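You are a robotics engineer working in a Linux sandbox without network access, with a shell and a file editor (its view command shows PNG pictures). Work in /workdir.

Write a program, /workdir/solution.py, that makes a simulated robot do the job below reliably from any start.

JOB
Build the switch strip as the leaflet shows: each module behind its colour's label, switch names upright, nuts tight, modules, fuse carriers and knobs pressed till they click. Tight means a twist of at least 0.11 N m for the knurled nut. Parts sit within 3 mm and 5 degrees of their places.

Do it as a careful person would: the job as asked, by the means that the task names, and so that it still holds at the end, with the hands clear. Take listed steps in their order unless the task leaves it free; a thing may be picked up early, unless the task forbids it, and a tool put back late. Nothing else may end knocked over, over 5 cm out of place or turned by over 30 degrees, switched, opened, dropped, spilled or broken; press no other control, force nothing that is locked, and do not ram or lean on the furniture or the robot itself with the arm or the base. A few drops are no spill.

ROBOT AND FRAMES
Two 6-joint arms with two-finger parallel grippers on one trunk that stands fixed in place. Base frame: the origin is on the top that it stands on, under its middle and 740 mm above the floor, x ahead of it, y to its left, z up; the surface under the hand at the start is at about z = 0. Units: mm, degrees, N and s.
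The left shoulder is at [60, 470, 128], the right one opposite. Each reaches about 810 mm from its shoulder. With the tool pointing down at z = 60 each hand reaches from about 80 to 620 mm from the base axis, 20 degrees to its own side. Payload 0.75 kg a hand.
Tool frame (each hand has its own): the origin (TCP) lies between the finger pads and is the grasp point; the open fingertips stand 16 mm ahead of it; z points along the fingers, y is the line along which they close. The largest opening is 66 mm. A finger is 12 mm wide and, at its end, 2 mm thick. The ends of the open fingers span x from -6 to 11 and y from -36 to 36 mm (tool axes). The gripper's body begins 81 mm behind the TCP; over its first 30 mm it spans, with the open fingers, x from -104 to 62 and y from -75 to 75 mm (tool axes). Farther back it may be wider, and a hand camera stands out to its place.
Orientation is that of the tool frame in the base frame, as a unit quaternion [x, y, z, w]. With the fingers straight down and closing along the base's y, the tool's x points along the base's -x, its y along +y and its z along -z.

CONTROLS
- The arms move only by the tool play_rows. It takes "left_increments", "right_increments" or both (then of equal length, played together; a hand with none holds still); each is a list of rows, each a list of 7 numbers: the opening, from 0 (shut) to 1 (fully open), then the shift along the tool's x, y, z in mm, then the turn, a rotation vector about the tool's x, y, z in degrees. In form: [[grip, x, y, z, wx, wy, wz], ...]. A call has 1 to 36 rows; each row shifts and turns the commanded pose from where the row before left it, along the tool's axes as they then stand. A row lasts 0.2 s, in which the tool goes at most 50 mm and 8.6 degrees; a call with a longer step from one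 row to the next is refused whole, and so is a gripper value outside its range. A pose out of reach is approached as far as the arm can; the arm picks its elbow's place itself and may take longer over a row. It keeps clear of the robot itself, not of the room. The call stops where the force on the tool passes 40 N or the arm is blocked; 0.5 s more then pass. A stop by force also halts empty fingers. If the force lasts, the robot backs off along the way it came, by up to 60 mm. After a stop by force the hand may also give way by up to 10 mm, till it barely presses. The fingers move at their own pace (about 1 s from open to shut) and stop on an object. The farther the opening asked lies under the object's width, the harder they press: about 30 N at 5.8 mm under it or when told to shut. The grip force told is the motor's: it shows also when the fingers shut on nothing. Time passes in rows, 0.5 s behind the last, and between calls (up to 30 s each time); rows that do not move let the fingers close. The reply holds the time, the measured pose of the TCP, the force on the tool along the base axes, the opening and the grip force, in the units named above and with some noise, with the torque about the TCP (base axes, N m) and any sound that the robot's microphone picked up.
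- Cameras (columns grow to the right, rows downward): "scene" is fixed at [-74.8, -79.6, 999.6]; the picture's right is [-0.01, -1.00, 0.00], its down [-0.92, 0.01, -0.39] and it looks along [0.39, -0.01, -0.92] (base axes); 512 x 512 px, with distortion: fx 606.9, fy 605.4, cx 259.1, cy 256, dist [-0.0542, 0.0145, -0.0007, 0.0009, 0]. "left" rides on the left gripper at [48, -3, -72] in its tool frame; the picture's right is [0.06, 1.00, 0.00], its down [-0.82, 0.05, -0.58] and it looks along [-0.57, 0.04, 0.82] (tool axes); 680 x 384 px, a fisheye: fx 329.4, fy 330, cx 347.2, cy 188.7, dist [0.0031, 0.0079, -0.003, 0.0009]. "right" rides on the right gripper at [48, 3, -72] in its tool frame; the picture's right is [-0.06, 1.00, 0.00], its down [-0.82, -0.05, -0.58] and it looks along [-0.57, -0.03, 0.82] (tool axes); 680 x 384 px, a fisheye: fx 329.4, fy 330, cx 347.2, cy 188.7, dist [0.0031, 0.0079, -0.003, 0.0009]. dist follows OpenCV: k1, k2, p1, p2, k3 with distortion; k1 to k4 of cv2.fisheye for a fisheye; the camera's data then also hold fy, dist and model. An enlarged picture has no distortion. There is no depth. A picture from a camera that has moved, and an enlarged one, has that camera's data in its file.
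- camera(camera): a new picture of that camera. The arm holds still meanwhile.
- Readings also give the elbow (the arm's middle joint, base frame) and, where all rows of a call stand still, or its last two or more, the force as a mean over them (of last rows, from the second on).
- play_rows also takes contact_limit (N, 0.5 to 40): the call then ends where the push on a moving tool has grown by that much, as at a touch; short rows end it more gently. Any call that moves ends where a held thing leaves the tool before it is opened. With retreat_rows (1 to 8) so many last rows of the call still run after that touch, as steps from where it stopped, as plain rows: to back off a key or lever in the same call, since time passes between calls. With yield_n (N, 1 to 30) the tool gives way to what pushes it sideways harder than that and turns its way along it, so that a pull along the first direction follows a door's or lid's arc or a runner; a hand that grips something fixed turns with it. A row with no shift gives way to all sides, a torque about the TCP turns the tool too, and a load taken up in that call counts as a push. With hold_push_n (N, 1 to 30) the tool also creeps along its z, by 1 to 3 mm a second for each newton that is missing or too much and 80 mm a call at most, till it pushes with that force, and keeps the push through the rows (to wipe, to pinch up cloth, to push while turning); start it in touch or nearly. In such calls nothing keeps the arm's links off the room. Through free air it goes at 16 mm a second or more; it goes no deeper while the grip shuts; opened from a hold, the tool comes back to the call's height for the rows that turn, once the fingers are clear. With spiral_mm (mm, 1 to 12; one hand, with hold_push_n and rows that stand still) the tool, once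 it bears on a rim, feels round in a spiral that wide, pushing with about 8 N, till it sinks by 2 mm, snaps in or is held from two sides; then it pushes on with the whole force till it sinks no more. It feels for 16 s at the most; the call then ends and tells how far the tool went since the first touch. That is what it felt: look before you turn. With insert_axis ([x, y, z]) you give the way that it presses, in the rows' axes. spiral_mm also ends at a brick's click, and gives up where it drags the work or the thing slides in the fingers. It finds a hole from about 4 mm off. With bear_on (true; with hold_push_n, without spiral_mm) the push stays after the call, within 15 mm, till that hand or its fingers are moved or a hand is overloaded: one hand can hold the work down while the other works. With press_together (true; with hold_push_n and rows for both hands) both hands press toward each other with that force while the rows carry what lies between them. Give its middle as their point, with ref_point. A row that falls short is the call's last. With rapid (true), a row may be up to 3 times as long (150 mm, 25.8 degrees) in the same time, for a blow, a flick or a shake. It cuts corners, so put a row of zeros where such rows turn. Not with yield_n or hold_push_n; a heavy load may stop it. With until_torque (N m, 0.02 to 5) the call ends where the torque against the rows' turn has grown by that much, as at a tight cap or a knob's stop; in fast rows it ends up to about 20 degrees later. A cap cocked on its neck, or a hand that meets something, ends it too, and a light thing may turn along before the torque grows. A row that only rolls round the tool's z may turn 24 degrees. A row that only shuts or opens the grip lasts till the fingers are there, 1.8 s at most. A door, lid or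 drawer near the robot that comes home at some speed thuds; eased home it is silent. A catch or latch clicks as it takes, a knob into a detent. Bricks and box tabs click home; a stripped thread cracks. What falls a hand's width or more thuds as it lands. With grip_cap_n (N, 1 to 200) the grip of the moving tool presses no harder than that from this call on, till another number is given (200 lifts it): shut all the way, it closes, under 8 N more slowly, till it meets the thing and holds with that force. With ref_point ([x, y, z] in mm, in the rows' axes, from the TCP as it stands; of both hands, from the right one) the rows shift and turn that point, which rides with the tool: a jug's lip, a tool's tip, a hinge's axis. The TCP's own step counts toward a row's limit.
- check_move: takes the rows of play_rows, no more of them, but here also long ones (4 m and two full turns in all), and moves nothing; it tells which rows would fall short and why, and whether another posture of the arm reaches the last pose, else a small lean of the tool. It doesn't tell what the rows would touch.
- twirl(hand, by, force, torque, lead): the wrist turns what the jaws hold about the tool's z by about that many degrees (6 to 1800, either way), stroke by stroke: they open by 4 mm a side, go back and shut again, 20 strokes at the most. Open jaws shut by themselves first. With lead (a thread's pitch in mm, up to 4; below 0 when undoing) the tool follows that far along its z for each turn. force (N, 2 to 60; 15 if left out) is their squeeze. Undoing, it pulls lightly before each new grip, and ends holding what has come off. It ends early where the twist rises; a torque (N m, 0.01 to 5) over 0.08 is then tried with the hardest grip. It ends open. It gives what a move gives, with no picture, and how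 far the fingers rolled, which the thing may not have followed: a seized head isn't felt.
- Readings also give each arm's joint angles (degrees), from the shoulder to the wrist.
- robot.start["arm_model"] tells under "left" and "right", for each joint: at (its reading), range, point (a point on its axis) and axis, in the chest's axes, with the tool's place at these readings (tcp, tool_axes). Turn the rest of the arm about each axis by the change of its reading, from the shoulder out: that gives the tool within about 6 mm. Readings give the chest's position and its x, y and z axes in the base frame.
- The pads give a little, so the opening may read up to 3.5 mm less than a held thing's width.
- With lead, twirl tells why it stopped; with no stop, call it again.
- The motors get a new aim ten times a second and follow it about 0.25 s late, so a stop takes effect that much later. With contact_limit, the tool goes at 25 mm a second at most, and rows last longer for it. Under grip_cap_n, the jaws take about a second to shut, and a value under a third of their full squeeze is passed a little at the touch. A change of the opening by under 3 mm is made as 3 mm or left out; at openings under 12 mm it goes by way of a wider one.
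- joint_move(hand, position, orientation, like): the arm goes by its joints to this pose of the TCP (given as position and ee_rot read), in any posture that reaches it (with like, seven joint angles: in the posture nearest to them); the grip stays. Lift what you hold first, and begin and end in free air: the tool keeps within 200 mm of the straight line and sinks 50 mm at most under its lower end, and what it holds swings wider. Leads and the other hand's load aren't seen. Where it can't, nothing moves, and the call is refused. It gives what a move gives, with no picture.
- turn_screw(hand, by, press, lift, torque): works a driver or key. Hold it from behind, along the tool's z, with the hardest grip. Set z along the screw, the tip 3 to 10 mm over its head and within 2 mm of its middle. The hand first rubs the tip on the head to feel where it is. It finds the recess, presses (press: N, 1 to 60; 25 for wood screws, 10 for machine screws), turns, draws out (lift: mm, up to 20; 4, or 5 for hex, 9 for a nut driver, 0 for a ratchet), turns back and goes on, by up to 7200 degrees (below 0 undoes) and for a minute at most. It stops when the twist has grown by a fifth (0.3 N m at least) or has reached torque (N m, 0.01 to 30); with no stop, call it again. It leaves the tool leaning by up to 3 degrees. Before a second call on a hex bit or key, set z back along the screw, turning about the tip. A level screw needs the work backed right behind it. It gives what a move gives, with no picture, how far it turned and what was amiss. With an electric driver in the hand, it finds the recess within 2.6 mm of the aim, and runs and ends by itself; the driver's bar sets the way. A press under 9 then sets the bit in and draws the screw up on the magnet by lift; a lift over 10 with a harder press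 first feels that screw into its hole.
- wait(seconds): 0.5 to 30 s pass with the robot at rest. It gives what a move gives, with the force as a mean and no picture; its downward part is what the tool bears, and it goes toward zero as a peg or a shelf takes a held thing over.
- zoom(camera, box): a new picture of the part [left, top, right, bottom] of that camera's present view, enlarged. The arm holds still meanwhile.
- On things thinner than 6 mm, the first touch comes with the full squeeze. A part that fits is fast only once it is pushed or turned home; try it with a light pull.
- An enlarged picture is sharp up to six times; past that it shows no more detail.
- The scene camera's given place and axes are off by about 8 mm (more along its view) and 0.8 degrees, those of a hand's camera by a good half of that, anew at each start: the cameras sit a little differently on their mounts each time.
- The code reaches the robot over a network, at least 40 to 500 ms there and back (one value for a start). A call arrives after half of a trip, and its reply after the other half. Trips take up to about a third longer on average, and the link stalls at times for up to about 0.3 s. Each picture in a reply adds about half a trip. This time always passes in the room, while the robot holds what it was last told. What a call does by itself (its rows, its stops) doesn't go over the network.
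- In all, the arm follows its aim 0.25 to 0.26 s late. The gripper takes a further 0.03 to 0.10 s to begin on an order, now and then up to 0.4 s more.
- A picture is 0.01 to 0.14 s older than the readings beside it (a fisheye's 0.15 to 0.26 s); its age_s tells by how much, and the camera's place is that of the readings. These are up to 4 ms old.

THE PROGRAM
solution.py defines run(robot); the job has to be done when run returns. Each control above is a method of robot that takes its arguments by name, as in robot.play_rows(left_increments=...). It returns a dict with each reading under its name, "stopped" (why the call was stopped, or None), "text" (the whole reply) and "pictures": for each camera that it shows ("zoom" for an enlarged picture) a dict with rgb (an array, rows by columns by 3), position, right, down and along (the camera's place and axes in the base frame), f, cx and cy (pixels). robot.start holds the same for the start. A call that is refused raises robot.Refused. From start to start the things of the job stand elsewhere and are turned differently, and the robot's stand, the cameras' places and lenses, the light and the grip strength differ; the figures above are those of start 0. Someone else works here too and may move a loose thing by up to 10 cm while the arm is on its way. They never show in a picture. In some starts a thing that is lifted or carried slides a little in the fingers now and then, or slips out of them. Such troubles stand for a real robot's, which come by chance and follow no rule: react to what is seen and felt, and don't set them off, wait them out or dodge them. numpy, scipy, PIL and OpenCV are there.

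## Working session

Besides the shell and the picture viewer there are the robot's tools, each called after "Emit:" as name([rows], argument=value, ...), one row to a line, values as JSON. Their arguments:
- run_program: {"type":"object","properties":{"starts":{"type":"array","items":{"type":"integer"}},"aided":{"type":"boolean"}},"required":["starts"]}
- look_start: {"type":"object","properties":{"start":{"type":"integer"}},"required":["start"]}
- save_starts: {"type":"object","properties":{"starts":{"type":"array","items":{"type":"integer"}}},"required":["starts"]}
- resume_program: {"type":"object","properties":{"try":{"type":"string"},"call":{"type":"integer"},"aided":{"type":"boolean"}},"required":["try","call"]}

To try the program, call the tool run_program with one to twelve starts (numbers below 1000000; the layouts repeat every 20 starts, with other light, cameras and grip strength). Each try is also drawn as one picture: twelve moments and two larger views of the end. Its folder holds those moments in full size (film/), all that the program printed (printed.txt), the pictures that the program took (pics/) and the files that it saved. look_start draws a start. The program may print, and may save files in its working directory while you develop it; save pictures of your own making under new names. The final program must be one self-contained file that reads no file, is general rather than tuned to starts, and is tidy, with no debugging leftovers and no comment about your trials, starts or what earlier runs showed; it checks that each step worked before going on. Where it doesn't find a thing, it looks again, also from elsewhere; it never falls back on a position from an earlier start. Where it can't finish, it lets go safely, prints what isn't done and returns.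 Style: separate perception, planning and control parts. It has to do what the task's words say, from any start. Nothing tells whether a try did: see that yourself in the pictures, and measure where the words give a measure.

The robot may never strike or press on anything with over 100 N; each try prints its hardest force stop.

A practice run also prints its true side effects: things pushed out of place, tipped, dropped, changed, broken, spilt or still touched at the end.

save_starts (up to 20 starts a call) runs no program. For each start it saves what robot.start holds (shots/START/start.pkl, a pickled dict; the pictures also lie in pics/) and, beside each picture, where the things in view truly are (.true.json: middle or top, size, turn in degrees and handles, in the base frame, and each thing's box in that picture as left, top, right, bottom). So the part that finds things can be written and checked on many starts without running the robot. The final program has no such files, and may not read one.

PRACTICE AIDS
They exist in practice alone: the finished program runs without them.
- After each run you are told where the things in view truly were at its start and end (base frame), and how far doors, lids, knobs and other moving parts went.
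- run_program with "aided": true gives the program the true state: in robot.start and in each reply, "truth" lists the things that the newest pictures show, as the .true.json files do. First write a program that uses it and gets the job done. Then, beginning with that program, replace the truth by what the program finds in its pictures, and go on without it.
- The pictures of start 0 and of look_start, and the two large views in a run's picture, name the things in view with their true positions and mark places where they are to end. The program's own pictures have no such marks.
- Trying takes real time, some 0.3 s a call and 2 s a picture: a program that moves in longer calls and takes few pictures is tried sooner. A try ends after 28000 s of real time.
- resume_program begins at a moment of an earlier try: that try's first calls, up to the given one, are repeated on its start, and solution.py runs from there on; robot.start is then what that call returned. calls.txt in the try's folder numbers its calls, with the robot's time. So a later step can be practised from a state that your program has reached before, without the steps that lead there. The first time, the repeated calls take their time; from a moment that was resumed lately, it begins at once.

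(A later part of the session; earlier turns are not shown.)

```bash
cd /workdir && ls && wc -l src/*.py solution.py && cat build.sh
```

```text
__pycache__
base.py
build.sh
dims.py
e0.py
e1.py
e2.py
e3.py
e4.py
e5.py
e6.py
e7.py
e8.py
e9.py
e_common.py
lib.py
mont.py
pics
runs
shots
solution.py
src
start0
tmp
vis.py
   194 src/a_geometry.py
   159 src/b_kit.py
   573 src/c_perception.py
   152 src/d_arm.py
    65 src/dev.py
   316 src/e_plan.py
   595 src/f_control.py
   150 src/g_job.py
  2204 solution.py
  4408 total
#!/bin/bash
# build.sh [job file] : dev build
cat src/a_*.py src/b_*.py src/c_*.py src/d_*.py $(ls src/e_*.py 2>/dev/null) src/f_*.py ${@:-src/g_job.py} src/dev.py > solution.py
cp solution.py lib.py
python3 -m py_compile solution.py
```

```bash
cd /workdir && cat src/a_geometry.py src/b_kit.py
```

```text
"""Builds the switch strip that the leaflet shows.

Each arm is first calibrated against the screwed-down frame. The hand cameras then find the parts by
matching solid models to the pictures, and every part goes through the same cycle: look, turn it upright
or pass it to the other arm if need be, grip, line up by sight, press home, check.

Sections: geometry, the kit, perception, the arm's model, planning, control, the job.
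Units are mm, N and radians; a pose is a 4 x 4 matrix in the base frame unless its name says otherwise.
"""
import contextlib
import copy
import itertools
from dataclasses import dataclass, field

import cv2
import numpy as np
from scipy.optimize import linear_sum_assignment
from scipy.spatial import ConvexHull
from scipy.spatial.transform import Rotation

# ======================================================================================================
# Geometry
# ======================================================================================================

DEG = np.pi / 180
X, Y, Z = np.eye(3)
DOWN = np.diag([-1.0, 1.0, -1.0])


def turn(vector):
    """Rotation matrix of a rotation vector, or a stack of them."""
    return Rotation.from_rotvec(vector).as_matrix()


def turn_vector(rotation):
    return Rotation.from_matrix(rotation).as_rotvec()


def about(axis, degrees):
    return turn(np.multiply.outer(degrees, axis) * DEG)


def pose(rotation=np.eye(3), position=(0, 0, 0)):
    rotation, position = np.asarray(rotation), np.asarray(position)
    result = np.zeros(np.broadcast_shapes(rotation.shape[:-2], position.shape[:-1]) + (4, 4))
    result[..., :3, :3], result[..., :3, 3], result[..., 3, 3] = rotation, position, 1
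    return result


def shift(x=0.0, y=0.0, z=0.0):
    return pose(position=(x, y, z))


def inverse(frame):
    return pose(frame[:3, :3].T, -frame[:3, :3].T @ frame[:3, 3])


HALF_TURN = pose(about(Z, 180))


def upright(frame):
    return frame[2, 2] > 0.9


def apply(frame, points):
    return np.asarray(points) @ np.swapaxes(frame[..., :3, :3], -1, -2) + (
        frame[:3, 3] if frame.ndim == 2 else frame[..., None, :3, 3])


def offset(frame, other):
    """Shift and turn (six numbers, in the axes of frame) that lead from frame to other."""
    step = inverse(frame) @ other
    return np.r_[step[:3, 3], turn_vector(step[:3, :3])]


def nudge(frame, step):
    return frame @ pose(turn(step[3:]), step[:3])


def between(start, end, count):
    """Poses at even steps on the straight way from start (left out) to end."""
    share = np.arange(1, count + 1)[:, None] / count
    swing = turn_vector(end[:3, :3] @ start[:3, :3].T)
    return pose(turn(share * swing) @ start[:3, :3], start[:3, 3] + share * (end[:3, 3] - start[:3, 3]))


def heading(frame):
    """Direction of the frame's x axis seen from above, in degrees."""
    return np.arctan2(frame[1, 0], frame[0, 0]) / DEG


def norm(vectors):
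    return np.linalg.norm(vectors, axis=-1)


def block(width, length, bottom, top, x=0.0, y=0.0):
    return np.array([[x + i * width / 2, y + j * length / 2, z]
                     for i in (-1, 1) for j in (-1, 1) for z in (bottom, top)])


def rings(*levels, sides=24):
    """Corners of a body of revolution given as (radius, height) pairs."""
    angle = np.arange(sides) * 2 * np.pi / sides
    return np.vstack([np.c_[r * np.cos(angle), r * np.sin(angle), np.full(sides, z)] for r, z in levels])


class Solid:
    """A convex body, less some convex hollows that do not overlap each other."""

    def __init__(self, corners, hollows=(), crease=50):
        self.corners = np.array(corners, float)
        self.hollows = list(hollows)
        hull = ConvexHull(self.corners)
        normals = hull.equations[:, :3]
        self.planes = np.unique(hull.equations.round(6), axis=0)
        self.edges = []
        for face, (triangle, neighbours) in enumerate(zip(hull.simplices, hull.neighbors)):
            for k, other in enumerate(neighbours):
                flatness = normals[face] @ normals[other]
                if face < other and flatness < 1 - 1e-6:
                    a, b = self.corners[np.delete(triangle, k)]
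                    self.edges.append((a, b, normals[face], normals[other], flatness < np.cos(crease * DEG)))
        self.ends = np.array([edge[:2] for edge in self.edges])

    def placed(self, frame):
        """The solid, without its hollows, carried to a pose."""
        moved = copy.copy(self)
        moved.corners, moved.ends, moved.hollows = apply(frame, self.corners), apply(frame, self.ends), []
        moved.planes = self.planes @ inverse(frame)
        return moved

    def grown(self, margin):
        """The solid with its corners pushed outward along each axis."""
        return Solid(self.corners + margin * np.sign(self.corners - self.corners.mean(0)))

    def span(self, eye, rays):
        slope = rays @ self.planes[:, :3].T
        slope = np.where(np.abs(slope) < 1e-9, 1e-9, slope)
        reach = -(self.planes[:, :3] @ eye + self.planes[:, 3]) / slope
        return np.where(slope < 0, reach, -np.inf).max(1), np.where(slope > 0, reach, np.inf).min(1)

    def crossed(self, eye, rays):
        """Share of each ray from the eye that runs through material."""
        near, far = self.span(eye, rays)
        near, far = np.maximum(near, 0), np.minimum(far, 1)
        share = np.maximum(far - near, 0)
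        if share.any():
            for hollow in self.hollows:
                first, last = hollow.span(eye, rays)
                share -= np.maximum(np.minimum(far, last) - np.maximum(near, first), 0)
        return share


def skin(corners, spacing):
    """Points strewn over the surface of the convex body with these corners."""
    points = []
    for triangle in corners[ConvexHull(corners).simplices]:
        count = int(norm(triangle - np.roll(triangle, 1, 0)).max() / spacing) + 1
        shares = np.array([(i, j, count - i - j) for i in range(count + 1) for j in range(count + 1 - i)])
        points.append(shares @ triangle / count)
    points = np.vstack(points)
    return np.vstack([corners, points[np.unique((points / spacing).round(), axis=0, return_index=True)[1]]])


class Shape:
    """Solids with points strewn along those of their edges that a picture can show."""

    def __init__(self, solids, spacing=1.5, shows=None, markings=()):
        self.solids, self.spacing = solids, spacing
        self.corners = np.vstack([solid.corners for solid in solids])
        self.low, self.high = self.corners.min(0), self.corners.max(0)
        bodies = solids + [hollow for solid in solids for hollow in solid.hollows] + list(markings)
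        samples = []
        for a, b, left, right, crease in (edge for body in bodies for edge in body.edges):
            count = max(1, round(norm(b - a) / spacing))
            for share in (np.arange(count) + 0.5) / count:
                point = a + (b - a) * share
                if shows is None or shows(point):
                    samples.append((point, (b - a) / norm(b - a), left, right, crease))
        self.points, self.tangents, self.left, self.right, self.crease = map(np.array, zip(*samples))

    def hides(self, eye, points):
        rays = points - eye
        least = 0.15 / norm(rays)
        return np.any([solid.crossed(eye, rays) > least for solid in self.solids], axis=0)

    def seen_from(self, eye):
        """Indices of the points that lie on a visible crease or outline."""
        sight = eye - self.points
        outline = ((sight * self.left).sum(1) > 0) != ((sight * self.right).sum(1) > 0)
        index = np.flatnonzero(self.crease | outline)
        return index[~self.hides(eye, self.points[index])]


# ======================================================================================================
# The kit
# ======================================================================================================

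POCKETS = (-130, -84, -56, -28, 0, 28, 56, 84, 130)
LEAFLET_COLOURS = ("black", "red", "yellow", "orange", "white", "brown", "blue", "green", "teal")
FRAME_TOP, POCKET_FLOOR = 30.0, 8.0
THREAD_PITCH, THREAD_LENGTH = 0.75, 4.7
NUT_TWIST = 0.135   # N m, with a margin over the 0.11 that counts as tight


def frame_shape():
    pockets = [Solid(block(24.6, 40.6, POCKET_FLOOR, FRAME_TOP, x)) for x in POCKETS]
    contacts = [Solid(block(12, 4, POCKET_FLOOR, POCKET_FLOOR + 0.15, x, y)) for x in POCKETS for y in (-11, 11)]
    return Shape([Solid(block(304, 56, 0, FRAME_TOP), pockets)], 3.0, markings=contacts,
                 shows=lambda p: p[2] > FRAME_TOP - 0.01 or abs(p[2] - POCKET_FLOOR - 0.15) < 0.01)


def fascia_shape():
    windows = [Solid(block(18.6, 30.6, 10, 13, x)) for x in POCKETS[1:-1]]
    holes = [Solid(block(10.8, 10.8, 10, 13, x)) for x in (POCKETS[0], POCKETS[-1])]
    return Shape([Solid(block(304, 56, 0, 13), windows + holes + [Solid(block(298, 50, 0, 10))])], 3.0,
                 shows=lambda p: p[2] > 12.99)


def chamfered(width, length, height, chamfer):
    return Solid(np.r_[block(width, length, 1.2 * chamfer, height),
                       block(width - 2 * chamfer, length - 2 * chamfer, 0, 0)])


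def wall_probes(width, length, z):
    """Points with outward normals on the four walls of a block."""
    shares = (-0.3, -0.1, 0.1, 0.3)
    return ([(side * width / 2, share * length, z, side, 0, 0) for side in (-1, 1) for share in shares]
            + [(share * width, side * length / 2, z, 0, side, 0) for side in (-1, 1) for share in shares])


def top_probes(xs, ys, z):
    return [(x, y, z, 0, 0, 1) for x in xs for y in ys]


class Kind:
    """A sort of part, standing upright on its origin. All sorts look the same after a half turn about z.

    size is that of the body, which the fingers grip: at the height `collar` to fit it, at `waist` to move it.
    fingertips is the opening with which they press on its top.
    paint lists points (with normals) that show the part's own colour, casing those that are always white.
    """

    def __init__(self, name, size, shape, collar, waist, colours=(), paint=(), casing=(),
                 is_round=False, flat_top=True, fingertips=12.0):
        self.name, self.size, self.shape = name, np.array(size, float), shape
        self.collar, self.waist, self.fingertips = collar, waist, fingertips
        self.colours, self.is_round = colours, is_round
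        self.paint, self.casing = (np.array(probes, float).reshape(-1, 6) for probes in (paint, casing))
        self.rests = [np.eye(3), about(Y, 90)] + [about(X, 90)] * (not is_round) + [about(Y, 180)] * flat_top
        self.hull = Solid(shape.corners)
        self.crown = Shape(shape.solids, shape.spacing, shows=lambda p: p[2] > size[2] - 0.7)
        self.skin = skin(shape.corners[ConvexHull(shape.corners).vertices], 9)

    def middle(self, frame):
        return apply(frame, Z * self.size[2] / 2)

    def resting(self, rotation):
        """The part's pose when it lies turned like that with the middle of its body over the origin."""
        centred = pose(rotation) @ shift(z=-self.size[2] / 2)
        return shift(z=-apply(centred, self.shape.corners)[:, 2].min()) @ centred


def module(name, colours, tops, paint, casing=wall_probes(23.7, 39.7, 12) + wall_probes(23.7, 39.7, 24), **more):
    shape = Shape([chamfered(23.7, 39.7, 31.85, 1.3), *tops])
    return Kind(name, (24, 40, 32), shape, 25, 21, colours, paint, casing, fingertips=33.5, **more)


FRAME = frame_shape()
LEAFLET = Shape([Solid([(x, y, z) for x in (-210, 210) for y, z in ((0, 0), (130, 267), (230, 0))])], 4.0,
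                shows=lambda p: p[1] < 100)
BEZEL, BEZEL_WALLS = block(17.7, 29.7, 31.85, 35.85), wall_probes(17.7, 29.7, 34.3)
BEZEL_PAINT = BEZEL_WALLS + top_probes((-7.4, 7.4), (-12, -8, 8, 12), 35.85)
SWITCH = module("switch", ("red", "yellow", "blue", "green"), [Solid(BEZEL), Solid(block(14.5, 26.2, 35.85, 39.2))],
                BEZEL_WALLS + wall_probes(14.5, 26.2, 37) + top_probes((-5, 0, 5), (-11, -2, 2, 11), 39.2))
LAMP = module("pilot lamp", ("white",), [Solid(BEZEL), Solid(rings((6, 35.85), (6, 38.2), (3.6, 40.6)))],
              BEZEL_PAINT, flat_top=False)
HOLDER = module("fuse holder", ("orange", "brown"), [Solid(BEZEL, [Solid(block(11.6, 23.6, 32.2, 35.85))])],
                BEZEL_PAINT)
DIMMER = module("dimmer", ("black", "teal"), [Solid(rings((5, 31.85), (5, 45))), Solid(rings((3, 45), (3, 58.7)))],
                wall_probes(23.7, 39.7, 16) + top_probes((-8, 8), (-16, -10, 10, 16), 31.85), (), flat_top=False)
CARRIER = Kind("fuse carrier", (11, 23, 27.5), Shape([chamfered(10.8, 22.8, 27.4, 0.9)], 1.0), 21, 19,
               ("orange", "brown"), wall_probes(10.8, 22.8, 14) + top_probes((-3, 0, 3), (-9, -7, 7, 9), 27.4)
               + [(x, y, 0, 0, 0, -1) for x in (-2, 2) for y in (-7, -3, 3, 7)])
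NUT = Kind("nut", (22.4, 22.4, 10),
           Shape([Solid(rings((11.2, 0), (11.2, 10)), [Solid(rings((5.4, 0), (5.4, 10)))])], 1.0), 3.5, 4.5,
           ("steel",), top_probes((-6, 6), (-6, 6), 10), is_round=True, flat_top=False)
KNOB = Kind("knob", (26.8, 26.8, 18),
            Shape([Solid(rings((13.4, 0), (13.4, 17), (12, 18), sides=36), crease=25)], 2.0,
                  shows=lambda p: abs(p[2] - 17) > 0.01), 7, 9,
            ("brass",), top_probes((-6, 0, 6), (-6, 0, 6), 18), is_round=True)
FASCIA = Kind("fascia", (304, 56, 13), fascia_shape(), 4, 4, ("brass",), top_probes(POCKETS, (-24, 24), 13))
SMALL_KINDS = (SWITCH, LAMP, HOLDER, DIMMER, CARRIER, NUT, KNOB)

# Hue (degrees), chroma and greyness of each colour in linear light, with the table top as bright as 1.
PALETTE = {"red": (1, 1.5, 0.2), "orange": (13, 1.37, 0.25), "brown": (16, 0.53, 0.2), "yellow": (37, 1.4, 0.3),
           "green": (134, 0.76, 0.25), "teal": (187, 0.75, 0.13), "blue": (228, 1.35, 0.22),
           "black": (225, 0.03, 0.11), "white": (40, 0.15, 1.7), "steel": (220, 0.1, 1.6), "brass": (38, 1.25, 0.9)}
FRAME_TINT = np.array([0.91, 1.0, 1.13])


@dataclass(eq=False)
class Seat:
    """The place of one part on the strip, and the stages of its way in as heights above that place."""
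    kind: Kind
    colour: str
    x: float
    z: float
    clear: float            # above this it touches nothing
    entry: float            # here it meets the rim of its close fit
    lodged: float           # below this it is in, and may be let go
    height: float = None    # where the part is, once it is in
    fast: bool = False      # whether it has clicked or is tight

    @property
    def filled(self):
        return self.height is not None

    @property
    def place(self):
        return shift(self.x, 0, self.z)

    def __str__(self):
        return f"{self.colour} {self.kind.name} at {self.x:+.0f} mm"


def leaflet_steps(pocket_of):
    """The seats, grouped by the leaflet's steps. pocket_of tells where each colour's label is."""
    def seats(kinds, *heights, colours=None):
        return [Seat(kind, kind.colours[0] if colours else colour, pocket_of[colour], *heights)
                for kind in kinds for colour in colours or kind.colours]

    in_pocket = POCKET_FLOOR, 22, 22, 16
    return [seats([SWITCH], *in_pocket), seats([LAMP, HOLDER], *in_pocket), seats([DIMMER], *in_pocket),
            [Seat(FASCIA, "brass", 0, FRAME_TOP, 29, 13, 2)],
            seats([CARRIER], 27.5, 16.5, 16.5, 11.5) + seats([NUT], 44.5, 22.5, 6.5, 6.5, colours=DIMMER.colours),
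            seats([KNOB], 57, 10, 10, 6.5, colours=DIMMER.colours)]


# The fingers touch only along the edge of their tips; PINCH is the middle between these edges.
PINCH = shift(3.5, 0, 15.8)


def finger(side, opening, margin=0.0):
    """The two convex pieces of the finger on the tool's +y or -y side."""
    def section(z, x_low, x_high, inner, outer):
        return [(x, side * (opening / 2 + y), z) for x in (x_low - margin, x_high + margin)
                for y in (inner - margin, outer + margin)]
    waist = section(-20, -14.5, 15.5, 3.5, 18)
    return [Solid(section(15.8 + margin, -1.5, 8.5, 0, 1.5) + waist),
            Solid(waist + section(-35, -20, 24, 4, 42) + section(-81, -36, 24, 4, 42))]
```

```bash
cd /workdir && sed -n 1,300p src/c_perception.py
```

```text
# ======================================================================================================
# Perception
# ======================================================================================================

NEAREST = 10.0
HUE_BOOST = 2.0


def camera_pose(picture):
    axes = np.array([picture["right"], picture["down"], picture["along"]]).T
    return pose(Rotation.from_matrix(axes).as_matrix(), picture["position"])


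def grain_of(image, blur):
    """Direction of a picture's edges, as the cosine and sine of twice its angle, spread by blur."""
    gx, gy = cv2.Sobel(image, -1, 1, 0, scale=1 / 8), cv2.Sobel(image, -1, 0, 1, scale=1 / 8)
    xx, yy, xy = (gx * gx).sum(2), (gy * gy).sum(2), (gx * gy).sum(2)
    return cv2.GaussianBlur(np.dstack([xx - yy, 2 * xy]) / (xx + yy + 50)[..., None], (0, 0), blur)


@dataclass
class Match:
    """A shape fitted to a picture."""
    seen: np.ndarray          # its pose in the camera's frame
    support: float = 0.0      # share of its visible edge points that lie on an edge of the picture
    count: int = 0            # number of those points
    information: np.ndarray = field(default_factory=lambda: np.eye(6) * 1e-6)

    @property
    def merit(self):
        return (self.support - 0.4) * self.count


class View:
    """An enlarged (pinhole) picture, the true pose of its camera and the solids known to be in the way."""

    def __init__(self, picture, camera, blockers=(), white=np.ones(3)):
        self.camera = camera
        self.focal = picture["f"]
        self.centre = np.array([picture["cx"], picture["cy"]]) - 0.5
        rgb = picture["rgb"].astype(np.float32)
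        self.image = cv2.GaussianBlur(rgb, (0, 0), 1.0)
        self.linear = cv2.GaussianBlur((rgb / 255) ** 2.2, (0, 0), 1.0)
        self.size = np.array(rgb.shape[1::-1])
        self.blocked = np.zeros(rgb.shape[:2], np.uint8)
        self.tint = white
        self.block(blockers)

    def block(self, solids):
        for solid in solids:
            cv2.fillConvexPoly(self.blocked, self.silhouette(solid).round().astype(np.int32), 1)
        self.white = self.tint * np.median(np.append(self.linear[..., 1][self.blocked == 0], 0.4))
        self._grains = {}

    def pixels(self, points):
        """Picture coordinates of points given in the camera's frame."""
        return self.focal * points[..., :2] / np.maximum(points[..., 2:], 1e-3) + self.centre

    def on_plane(self, pixels, height):
        """Where the lines of sight through pixels meet the level plane at a height."""
        pixels = np.asarray(pixels, float)
        rays = np.concatenate([(pixels - self.centre) / self.focal, np.ones(pixels.shape[:-1] + (1,))], -1)
        rays = rays @ self.camera[:3, :3].T
        eye = self.camera[:3, 3]
        return eye + rays * (height - eye[2]) / np.minimum(rays[..., 2:], -1e-3)

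    @staticmethod
    def sample(image, pixels):
        flat = pixels.reshape(-1, pixels.shape[-2], 2).astype(np.float32)
        values = cv2.remap(image, flat, None, cv2.INTER_LINEAR)
        return values.reshape(pixels.shape[:-1] + image.shape[2:])

    def silhouette(self, solid):
        """Outline in the picture of a solid given in the base frame."""
        ends = apply(inverse(self.camera), solid.ends)
        ends = ends[(ends[..., 2] > NEAREST).any(1)]
        if len(ends) == 0:
            return np.full((1, 2), -1, np.float32)
        way = ends[:, ::-1] - ends
        ends = ends + way * (np.maximum(NEAREST - ends[..., 2:], 0) / np.maximum(way[..., 2:], 1e-9))
        return cv2.convexHull(self.pixels(ends.reshape(-1, 3)).astype(np.float32))[:, 0]

    def shows(self, points, border=4):
        """Which points (camera frame) lie in the picture and clear of the blockers."""
        pixels = self.pixels(points)
        free = (pixels > border).all(1) & (pixels < self.size - 1 - border).all(1) & (points[:, 2] > NEAREST)
        columns, rows = pixels[free].round().astype(int).T
        free[free] = self.blocked[rows, columns] == 0
        return free

    def footprint(self):
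        """Corners of the stretch of table that the picture shows from not too flat an angle."""
        corners = self.on_plane(self.size * np.array([(0, 0), (0, 1), (1, 0), (1, 1)]), 0)[:, :2]
        eye, radius = self.camera[:2, 3], 0.9 * self.camera[2, 3]
        return np.maximum(corners.min(0), eye - radius), np.minimum(corners.max(0), eye + radius)

    def edge_points(self, shape, seen):
        """The shape's visible edge points: their indices, pixels and the edges' normals in the picture."""
        index = shape.seen_from(inverse(seen)[:3, 3])
        index = index[self.shows(apply(seen, shape.points[index]))]
        points = apply(seen, shape.points[index])
        pixels = self.pixels(points)
        along = self.pixels(points + 0.1 * shape.tangents[index] @ seen[:3, :3].T) - pixels
        broadside = norm(along) > 0.02 * self.focal / points[:, 2]
        along = along[broadside] / norm(along[broadside])[:, None]
        return index[broadside], pixels[broadside], along[:, ::-1] * (-1, 1)

    def _slopes(self, image, pixels, normals, steps):
        line = pixels[:, None] + normals[:, None] * steps[..., None]
        side = normals[:, None, ::-1] * (1.5, -1.5)
        profile = sum(self.sample(image, line + k * side) for k in (-1, 0, 1))
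        return norm(profile[:, 2:] - profile[:, :-2]) / 6

    def nearest_edges(self, pixels, normals, reach):
        """Distance along each normal to the likeliest edge within reach, and that edge's strength."""
        def summit(a, b, c):
            return np.clip(0.5 * (a - c) / np.minimum(a - 2 * b + c, -1e-6), -1, 1)

        steps = np.arange(-reach - 2, reach + 3)
        slope = self._slopes(self.image, pixels, normals, steps)
        inner, steps = slope[:, 1:-1], steps[2:-2]
        merit = np.where((inner >= slope[:, :-2]) & (inner > slope[:, 2:]), np.minimum(inner, 12 + 0.1 * inner), 0)
        merit = merit * np.exp(-0.5 * (steps / (0.6 * reach)) ** 2)
        rows, best = np.arange(len(pixels)), merit.argmax(1)
        distance = steps[best] + summit(*(slope[rows, best + k] for k in range(3)))
        if reach <= 3:
            # A lens blurs light, not pixel values: only in linear light does an edge keep its place.
            fine = self._slopes(self.linear, pixels, normals, distance[:, None] + np.arange(-2, 3))
            distance = distance + summit(*np.log(fine + 1e-6).T)
        return distance, np.where(merit.max(1) > 0, inner[rows, best], 0)

    def fit(self, shape, seen, spread, reaches=(10, 7, 5, 3, 2, 2), prior=None):
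        """Draws a shape onto the picture's edges. spread: how far (mm, degrees; along and about the shape's
        axes) it is expected to lie from prior, which is where it starts unless given."""
        prior = seen if prior is None else prior
        stiffness = (np.asarray(spread, float) * (1, 1, 1, DEG, DEG, DEG)) ** -2
        for reach in reaches:
            index, pixels, normals = self.edge_points(shape, seen)
            if len(index) < 12:
                return Match(seen)
            distance, strength = self.nearest_edges(pixels, normals, reach)
            targets, own = pixels + normals * distance[:, None], shape.points[index]
            trust = np.clip((strength - 1.5) / 6, 0, 1)
            for tolerance in (0.5, 0.3, 0.2):
                points = apply(seen, own)
                misses = ((targets - self.pixels(points)) * normals).sum(1)
                pull = np.c_[normals, -(normals * points[:, :2]).sum(1) / points[:, 2]] * self.focal / points[:, 2:]
                pull = pull @ seen[:3, :3]
                jacobian = np.c_[pull, np.cross(own, pull)]
                weights = trust / (1 + (misses / (reach * tolerance)) ** 2) ** 2 * 4 / reach ** 2
                information = jacobian.T @ (jacobian * weights[:, None])
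                gradient = jacobian.T @ (weights * misses) + stiffness * offset(seen, prior)
                seen = nudge(seen, np.linalg.solve(information + np.diag(stiffness), gradient))
        support = (trust * np.exp(-0.5 * (misses / np.maximum(0.9, 0.25 * self.focal / points[:, 2])) ** 2)).mean()
        return Match(seen, float(support), len(index), information + np.eye(6) * 1e-6)

    def grain(self, blur):
        if blur not in self._grains:
            self._grains[blur] = grain_of(self.image, blur) * (self.blocked == 0)[..., None]
        return self._grains[blur]

    def colours(self, shape, seen, probes):
        """Colours, as if lit from above, at those probes (points with normals) of a shape that are in view.

        A fourth column tells whether a channel is burnt out, which shifts the hue and pales the colour."""
        eye = inverse(seen)[:3, 3]
        sight = eye - probes[:, :3]
        probes = probes[(sight * probes[:, 3:]).sum(1) > 0.3 * norm(sight)]
        probes = probes[~shape.hides(eye, probes[:, :3]) & self.shows(apply(seen, probes[:, :3]))]
        if len(probes) == 0:
            return np.zeros((0, 4))
        light = 0.47 + 0.53 * np.maximum(probes[:, 3:] @ (self.camera @ seen)[2, :3], 0)
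        values = self.sample(self.linear, self.pixels(apply(seen, probes[:, :3])))
        return np.c_[values / self.white / light[:, None], values.max(1) > 0.94]

    def scan(self, shape, seen, trials, blur, most=200):
        """How well the edges that the shape shows at pose seen line up with the picture's at each trial."""
        index = shape.seen_from(inverse(seen)[:3, 3])
        index = index[np.linspace(0, len(index) - 1, min(most, len(index))).astype(int)]
        own, tangents = shape.points[index].astype(np.float32), shape.tangents[index].astype(np.float32)
        scores = []
        for first in range(0, len(trials), 2000):
            batch = trials[first:first + 2000].astype(np.float32)
            points = apply(batch, own)
            along = tangents @ np.swapaxes(batch[:, :3, :3], 1, 2)
            u = along[..., 0] * points[..., 2] - points[..., 0] * along[..., 2]
            v = along[..., 1] * points[..., 2] - points[..., 1] * along[..., 2]
            grain = self.sample(self.grain(blur), self.pixels(points))
            agreement = (grain[..., 0] * (v * v - u * u) - grain[..., 1] * 2 * u * v) / (u * u + v * v + 1e-9)
            scores.append(agreement.mean(1))
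        return np.concatenate(scores)


def best_apart(scores, places, count):
    """Indices of the best scores whose places (scaled) lie at least 1 apart."""
    scores, chosen = scores.copy(), []
    while len(chosen) < count and scores.max() > -np.inf:
        chosen.append(scores.argmax())
        scores[norm(places - places[chosen[-1]]) < 1] = -np.inf
    return chosen


def find_long_part(views, shape, xs, ys, headings, spread, tries=12):
    """Searches the table for a long thing whose features repeat. Gives the view that shows it best, and the fit."""
    places = np.array(list(itertools.product(xs, ys, headings)), float)
    trials = pose(about(Z, places[:, 2]), places * (1, 1, 0))
    scores = np.array([view.scan(shape, inverse(view.camera) @ trials[len(trials) // 2],
                                 inverse(view.camera) @ trials, 3.5, 200 // len(views) + 40) for view in views])
    fits = []
    for k in best_apart(scores.sum(0), places / (10, 10, 5), tries):
        view = views[scores[:, k].argmax()]
        fits.append((view, view.fit(shape, inverse(view.camera) @ trials[k], spread, (12, 10, 8, 5, 3, 2))))
    view, best = max(fits, key=lambda fit: fit[1].merit)
    return view, view.fit(shape, best.seen, spread, (6, 5, 4, 3, 3, 2, 2))


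class Outline:
    """The rectangle or circle that the top of a resting body shows, and the kinds that rest like that."""

    PIXEL = 1.25

    def __init__(self, width, length, height, is_round):
        self.height, self.rests, self.stencils = height, [], []
        if is_round:
            angle = np.arange(60) * 6 * DEG
            normals = np.c_[np.cos(angle), np.sin(angle)]
            points = normals * width / 2
        else:
            sides = [(side * width / 2, y, 1, 0) for side in (-1, 1) for y in np.arange(1 - length / 2, length / 2)]
            ends = [(x, side * length / 2, 0, 1) for side in (-1, 1) for x in np.arange(1 - width / 2, width / 2)]
            points, normals = np.hsplit(np.array(sides + ends), 2)
        self.girth, self.rim = len(points), np.c_[points[::4], np.full(len(points[::4]), height)]
        self.headings = np.arange(0, 1 if is_round else 180, 10)
        half = int(norm(points).max() / self.PIXEL) + 1
        for rotation in about(Z, self.headings)[:, :2, :2]:
            column, row = (np.round(points @ rotation.T / self.PIXEL).astype(int) + half).T
            u, v = rotation @ normals.T
            stencil = np.zeros((2, 2 * half + 1, 2 * half + 1), np.float32)
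            np.add.at(stencil, (slice(None), row, column), np.array([u * u - v * v, 2 * u * v]) / len(points))
            self.stencils.append(stencil)

    def peaks(self, view):
        """Scores and level poses of the places where a picture shows this outline."""
        xs, ys = (np.arange(a, b, self.PIXEL) for a, b in zip(*view.footprint()))
        grid = np.stack([*np.meshgrid(xs, ys), np.full((len(ys), len(xs)), self.height)], -1)
        pixels = view.pixels(apply(inverse(view.camera), grid)).astype(np.float32)
        fineness = self.PIXEL * view.focal / (view.camera[2, 3] - self.height)
        image = cv2.GaussianBlur(view.image, (0, 0), max(0.35 * fineness, 0.1))
        # A dark part in the shade differs from the table by little but its hue.
        image += HUE_BOOST * (image - image.mean(2, keepdims=True))
        grain = grain_of(cv2.remap(image, pixels, None, cv2.INTER_LINEAR, borderMode=cv2.BORDER_REPLICATE), 1.0)
        grain *= view.shows(apply(inverse(view.camera), grid).reshape(-1, 3)).reshape(len(ys), len(xs), 1)
        layers = cv2.split(grain)
        scores = np.array([sum(cv2.filter2D(layer, -1, part) for layer, part in zip(layers, stencil))
                           for stencil in self.stencils])
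        best = scores.max(0)
        summits = (best > 0.36) & (best >= cv2.dilate(best, np.ones((5, 5))))
        return [(best[row, column], pose(about(Z, self.headings[scores[:, row, column].argmax()]),
                                         (xs[column], ys[row], 0))) for row, column in np.argwhere(summits)]


def outlines():
    found = {}
    for kind, rotation in ((kind, rotation) for kind in SMALL_KINDS for rotation in kind.rests):
        rest = kind.resting(rotation)
        width, length, depth = np.abs(rotation) @ kind.size
        standing = abs(rotation[2, 2]) > 0.5
        height = apply(rest, Z * kind.size[2] / 2)[2] + (depth / 2 if standing or not kind.is_round else 0)
        if kind.is_round and standing:
            corners = apply(rest, kind.shape.corners)
            width = length = 2 * norm(corners[corners[:, 2] > height - 0.1, :2]).max()
        key = (round(width), round(length), kind.is_round and standing)
        if key not in found:
            found[key] = Outline(width, length, height, key[2])
        found[key].rests += [(kind, pose(about(Z, half_turn)) @ rest) for half_turn in ((0,) if standing else (0, 180))]
    return list(found.values())


OUTLINES = outlines()
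ON_TABLE = (3, 3, 0.4, 0.5, 0.5, 6)


def colour_misfit(samples, name):
    """How unlike a named colour some samples are: about 1 if they are of that colour, 9 at the most."""
    if len(samples) == 0:
        return 2.5
    hue, chroma, grey = PALETTE[name]
    red, green, blue, burnt = samples.T
    hues, greys = np.arctan2(np.sqrt(3) * (green - blue), 2 * red - green - blue) / DEG, samples[:, :3].min(1)
    chromas = np.ptp(samples[:, :3], axis=1)
    hue_spread = 3 + 12 * burnt + 0.6 / np.maximum(np.minimum(chromas, chroma) - 0.15, 1e-3) ** 2
    floor = 0.15 + 0.25 * grey
    misfits = ((((hues - hue + 180) % 360 - 180) / hue_spread) ** 2
               + (np.log((np.maximum(chromas, 0.8 * chroma * burnt) + floor) / (chroma + floor)) / 0.35) ** 2
               + (np.log((greys + 0.3) / (grey + 0.3)) / 0.45) ** 2)
    return (np.minimum(misfits, 9).sum() + 2.5) / (len(samples) + 1)


@dataclass(eq=False)
class Reading:
```

```bash
cd /workdir && sed -n 300,575p src/c_perception.py
```

```text
class Reading:
    """One way to read a thing in a picture."""
    kind: Kind
    pose: np.ndarray
    support: float = 1.0
    scores: dict = field(default_factory=dict)    # for each colour: how well the picture bears this reading out

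    @property
    def middle(self):
        return self.kind.middle(self.pose)

    @property
    def solid(self):
        return self.kind.hull.placed(self.pose)

    @property
    def score(self):
        return max(self.scores.values())

    @property
    def credible(self):
        return self.support > 0.45 and self.score > 25


def lettering(view, seen, xs, ys, z):
    """A patch of a part's top as seen from straight above."""
    xs, ys = np.meshgrid(xs, ys)
    return view.sample(view.image, view.pixels(apply(seen, np.stack([xs, ys, np.full_like(xs, z)], -1))))


def name_side(view, seen):
    """Above 0 if the name on a switch's rocker lies on its -y half."""
    def strokes(side):
        patch = lettering(view, seen, np.arange(-5.2, 5.3, 0.4), side * np.arange(4, 10.6, 0.5), 39.2)
        return np.abs(patch[:, 2:] - patch[:, :-2]).mean() + np.abs(patch[2:] - patch[:-2]).mean() + 0.3
    return np.log(strokes(-1) / strokes(1))


def is_rated(view, seen, z):
    """Between -1 and 1: whether the end of a carrier at height z bears its rating in white."""
    patch = lettering(view, seen, np.arange(-3.6, 3.7, 0.15), np.arange(-3, 3.01, 0.15), z)
    ground, white = np.percentile(patch.min(2), (25, 95))
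    return np.clip(((white - ground) / (np.percentile(patch.max(2), 25) + 1) - 0.25) / 0.15, -1, 1)


def rating_side(view, seen):
    """Above 0 if a carrier's rating reads upright.

    A rating ends in an A, which leaves the upper right corner of the lettering emptier than the lower left.
    """
    xs, ys = np.arange(-4.8, 4.81, 0.15), np.arange(-3, 3.01, 0.15)
    patch = lettering(view, seen, xs, ys, 27.4).min(2)
    ground, white = np.percentile(patch, (35, 95))
    ink = np.clip((patch - ground) / (white - ground + 1) - 0.4, 0, None) + 1e-9
    spans = [np.interp((0.02, 0.98), profile.cumsum() / profile.sum(), axis)
             for profile, axis in ((ink.sum(0), xs), (ink.sum(1), ys))]
    u, v = np.meshgrid(*((axis - span.mean()) for axis, span in zip((xs, ys), spans)))
    corners = [np.exp(-((side * u - np.ptp(spans[0]) / 2) ** 2 / 0.6 + (side * v - np.ptp(spans[1]) / 3) ** 2 / 1.0))
               for side in (-1, 1)]
    return np.log(((ink * corners[0]).sum() + 1) / ((ink * corners[1]).sum() + 1))


def read_thing(view, kind, guess, reaches):
    """Fits a kind to the picture, starting from a pose at rest, and weighs its edges, colours and lettering."""
    spread = np.r_[np.abs(guess[:3, :3].T) @ ON_TABLE[:3], np.abs(guess[:3, :3].T) @ ON_TABLE[3:]]
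    match = view.fit(kind.shape, inverse(view.camera) @ guess, spread, reaches)
    if kind is KNOB and upright(guess) and 0.2 < match.support < 0.9:
        # Its chamfer shows two rings close together, and one side may have caught the wrong one.
        jolts = pose(position=rings((1.2, 0), sides=6))
        match = max(match, *(view.fit(kind.shape, match.seen @ jolt, spread, (3, 2, 2)) for jolt in jolts),
                    key=lambda one: one.support)
    paint, casing = (view.colours(kind.shape, match.seen, probes) for probes in (kind.paint, kind.casing))
    place, merit, side = view.camera @ match.seen, match.merit * kind.shape.spacing, 1
    if kind is CARRIER:
        for end, way in ((27.4, 1), (0, -1)):
            sight = inverse(match.seen)[:3, 3] - end * Z
            if way * sight[2] > 0.25 * norm(sight):
                rated = is_rated(view, match.seen, end)
                merit += 10 * max(rated, 0) + 30 * (way * rated - 1)
        side = rating_side(view, match.seen)
    elif kind is SWITCH and upright(place):
        side = name_side(view, match.seen)
    elif place[2, 2] < -0.9:
        # Parts seldom stand on their heads, and a knob looks much the same either way up.
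        merit -= 25
    scores = {}
    for colour in kind.colours:
        own = colour_misfit(paint, colour)
        body = colour_misfit(casing, "white") if len(kind.casing) else own
        scores[colour] = merit + 8 * (3 - own) + 8 * (3 - body)
    return Reading(kind, place if side > 0 else place @ HALF_TURN, match.support, scores)


def find_things(view):
    """The things that a picture shows on the table, each as its readings, the best one first."""
    peaks = [(score, outline, place) for outline in OUTLINES for score, place in outline.peaks(view)]
    back, candidates = inverse(view.camera), []
    for _, outline, place in sorted(peaks, key=lambda peak: (0.2 - peak[0]) * peak[1].girth ** 0.5):
        middle = apply(place, Z * outline.height / 2)
        if any(found[0].support > 0.7 and found[0].score > 1.2 * outline.girth
               and norm(found[0].middle - middle) < max(found[0].kind.size) / 2 for found in candidates):
            continue
        if view.shows(apply(back @ place, outline.rim)).mean() < 0.7 or not view.shows(apply(back, middle[None])):
            continue
        reach = int(np.clip(2.5 * view.focal / apply(back, middle)[2], 4, 12))
        readings = []
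        for kind, rest in outline.rests:
            readings.append(read_thing(view, kind, place @ rest, (reach, reach // 2 + 1, 3, 2)))
            if readings[0].support < 0.25:
                break
        candidates.append(sorted(readings, key=lambda reading: -reading.score))
    things = []
    for readings in sorted(candidates, key=lambda readings: -readings[0].score):
        best = readings[0]
        if best.credible and not any(covers(view, other[0], best) for other in things):
            things.append(readings)
    return things


def covers(view, reading, other):
    """Whether two readings claim the same part of a picture."""
    def hull(one):
        pixels = view.pixels(apply(inverse(view.camera) @ one.pose, one.kind.shape.corners))
        return cv2.convexHull(pixels.astype(np.float32))
    hulls = hull(reading), hull(other)
    return cv2.intersectConvexConvex(*hulls)[0] > 0.4 * min(map(cv2.contourArea, hulls))


def white_of(view, strip):
    """What white looks like to a camera, judged by the frame's grey top."""
    probes = np.array(top_probes(np.arange(-140, 141, 10), (-24.5, 24.5), FRAME_TOP))
    grey = np.median(view.colours(FRAME, inverse(view.camera) @ strip, probes)[:, :3] * view.white, 0)
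    return grey / grey[1] / FRAME_TINT


def read_labels(views, strip):
    """The pocket behind each colour's label. Where a label is hidden or unclear the leaflet decides."""
    misfits = 2.0 - 2.0 * np.eye(len(POCKETS))
    for column, x in enumerate(POCKETS):
        probes = np.array([(x + dx, -28.1, 23, 0, -1, 0) for dx in (-8, -3, 3, 8)])
        samples = np.vstack([view.colours(FRAME, inverse(view.camera) @ strip, probes) for view in views])
        misfits[:, column] += [colour_misfit(samples, colour) for colour in LEAFLET_COLOURS]
    return {LEAFLET_COLOURS[row]: POCKETS[column] for row, column in zip(*linear_sum_assignment(misfits))}


def relocate(view, kind, place, reach=10):
    """Reads a thing anew that is expected to rest within reach of a pose."""
    steps = np.arange(-reach, reach + 0.1)
    moves = np.array(list(itertools.product(steps, steps, (0,) if kind.is_round else (-6, -3, 0, 3, 6))))
    trials = pose(about(Z, moves[:, 2]) @ place[:3, :3], place[:3, 3] + moves * (1, 1, 0))
    back = inverse(view.camera)
    scores = view.scan(kind.shape, back @ place, back @ trials, 3)
    best = max((read_thing(view, kind, trials[k], (10, 7, 5, 3, 2, 2))
                for k in best_apart(scores, moves / (3, 3, 9), 3)), key=lambda reading: reading.support)
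    if best.pose[:3, 1] @ place[:3, 1] < 0:
        best.pose = best.pose @ HALF_TURN
    return best


def find_held(view, kind, tool, held):
    """Fits a part that the fingers hold, expected at pose held in the tool frame."""
    moves = np.array(list(itertools.product(np.arange(-6, 6.1, 0.5), (-0.7, 0, 0.7), np.arange(-3, 9.1, 0.75),
                                            np.arange(-6, 6.1, 2))))
    back = inverse(view.camera) @ tool
    trials = back @ PINCH @ pose(about(Y, moves[:, 3]), moves[:, :3]) @ inverse(PINCH) @ held
    scores = view.scan(kind.shape, back @ held, trials, 2.5)
    return max((view.fit(kind.shape, trials[k], (2, 2, 2, 3, 3, 3), (8, 6, 4, 3, 2, 2))
                for k in best_apart(scores, moves / (1, 1, 1.5, 3), 6)), key=lambda match: match.support)


def find_seated(view, seat, place):
    """The pose of the part that sits in or on a seat, or None if there is none."""
    kind, heights = seat.kind, np.arange(-1, seat.clear + 2, 0.5)[:, None]
    trials = inverse(view.camera) @ place @ pose(position=heights * Z)
    scores = view.scan(kind.crown, trials[0], trials, 2.5)
    match = max((view.fit(kind.crown, trials[k], (1, 1, 2, 3, 3, 2), (6, 4, 3, 2, 2))
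                 for k in best_apart(scores, heights / 4, 4)), key=lambda one: one.support)
    misfit = colour_misfit(view.colours(kind.shape, match.seen, kind.paint[kind.paint[:, 5] > 0]), seat.colour)
    trace('seated', view, kind, view.camera @ match.seen, f'{match.support:.2f} {misfit:.1f}', offset(place, view.camera @ match.seen) / U)
    # An empty holder and the bare frame have much the outline of what goes there, but not its colour.
    return view.camera @ match.seen if match.support > 0.5 and (misfit < 3 or kind not in (CARRIER, FASCIA)) else None


@dataclass(eq=False)
class Thing:
    """A loose thing on the table: the ways to read it, the best first, and whether that is from a close look."""
    readings: list
    checked: bool = False

    @property
    def middle(self):
        return self.readings[0].middle

    def read_as(self, seat):
        return next((one for one in self.readings if one.kind is seat.kind and seat.colour in one.scores), None)


class World:
    """What is known of the table."""

    STRIP = (Solid(block(304, 56, 0, FRAME_TOP)), Solid(block(346, 24, 0, 8)))
    ROBOT = [Solid(rings((radius, 0), (radius, height), sides=12) + (x, y, 0))
             for x, y, radius, height in ((0, 0, 54, 70), (0, 0, 32, 900), (60, -470, 113, 22), (60, -470, 62, 150),
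                                          (60, 470, 113, 22), (60, 470, 62, 150))]
    SAME_PLACE = 22

    def __init__(self):
        self.strip = self.leaflet = None
        self.things, self.seats = [], []

    def fixtures(self):
        """The strip with the parts that are in it, and the robot's post and feet."""
        fitted = [solid.placed(self.strip @ seat.place @ shift(z=seat.height))
                  for seat in self.seats if seat.filled for solid in seat.kind.shape.solids]
        return [solid.placed(self.strip) for solid in self.STRIP] + fitted + self.ROBOT

    def blockers(self, fascia=True):
        """The large things, whose edges are not to be taken for those of small parts."""
        large = self.fixtures() + [solid.placed(self.leaflet) for solid in LEAFLET.solids if self.leaflet is not None]
        large += [thing.readings[0].solid for thing in self.things if fascia and thing.readings[0].kind is FASCIA]
        return [solid.grown(1.5) for solid in large]

    def near(self, point, small=True):
        things = [thing for thing in self.things if (thing.readings[0].kind is not FASCIA) == small]
        nearest = min(things, key=lambda thing: norm(thing.middle - point), default=None)
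        return nearest if nearest and norm(nearest.middle - point) < self.SAME_PLACE else None

    def screens(self, eye, thing):
        """What hides some of a thing from a point."""
        solids = self.fixtures() + [other.readings[0].solid for other in self.things if other is not thing]
        rays = apply(thing.readings[0].pose, thing.readings[0].kind.skin) - eye
        return [solid.grown(1.0) for solid in solids if solid.crossed(eye, rays).any()]

    def expect(self, reading, place):
        """Notes where a thing that has left the fingers should now lie."""
        self.things.append(Thing([Reading(reading.kind, place, reading.support, reading.scores)]))

    def absorb(self, found, anew=None):
        """Takes in what a picture shows. What a close look has told is kept."""
        for readings in found:
            known = self.near(readings[0].middle)
            if known is None:
                self.things.append(Thing(readings))
            elif known is anew or not known.checked and readings[0].score > known.readings[0].score:
                known.readings = readings

    def review(self, view, anew=None):
        """Forgets the small things that a picture ought to show but does not, and takes in the others."""
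        found = find_things(view)
        for thing in list(self.things):
            kind, place = thing.readings[0].kind, thing.readings[0].pose
            if kind is FASCIA or any(norm(readings[0].middle - thing.middle) < 8 for readings in found):
                continue
            if thing is anew or view.shows(apply(inverse(view.camera) @ place, kind.skin)).mean() > 0.9:
                again = sorted((read_thing(view, one.kind, one.pose, (12, 8, 5, 3, 2)) for one in thing.readings),
                               key=lambda one: -one.score)
                if again[0].credible and not any(covers(view, readings[0], again[0]) for readings in found):
                    found.append(again)
                else:
                    self.things.remove(thing)
        self.absorb(found, anew)

    def thing_for(self, seat):
        """The thing that goes to a seat when all are shared out among the empty seats, or None."""
        def doubt(thing, empty):
            reading, best = thing.read_as(empty), thing.readings[0]
            if reading is None:
                return 1000
            return best.score - reading.scores[empty.colour] + 40 * max(0.85 - best.support, 0)

        empties = [other for other in self.seats if not other.filled]
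        doubts = [[doubt(thing, empty) for thing in self.things] + [45] * len(empties) for empty in empties]
        chosen = linear_sum_assignment(doubts)[1][empties.index(seat)]
        return self.things[chosen] if chosen < len(self.things) else None
```

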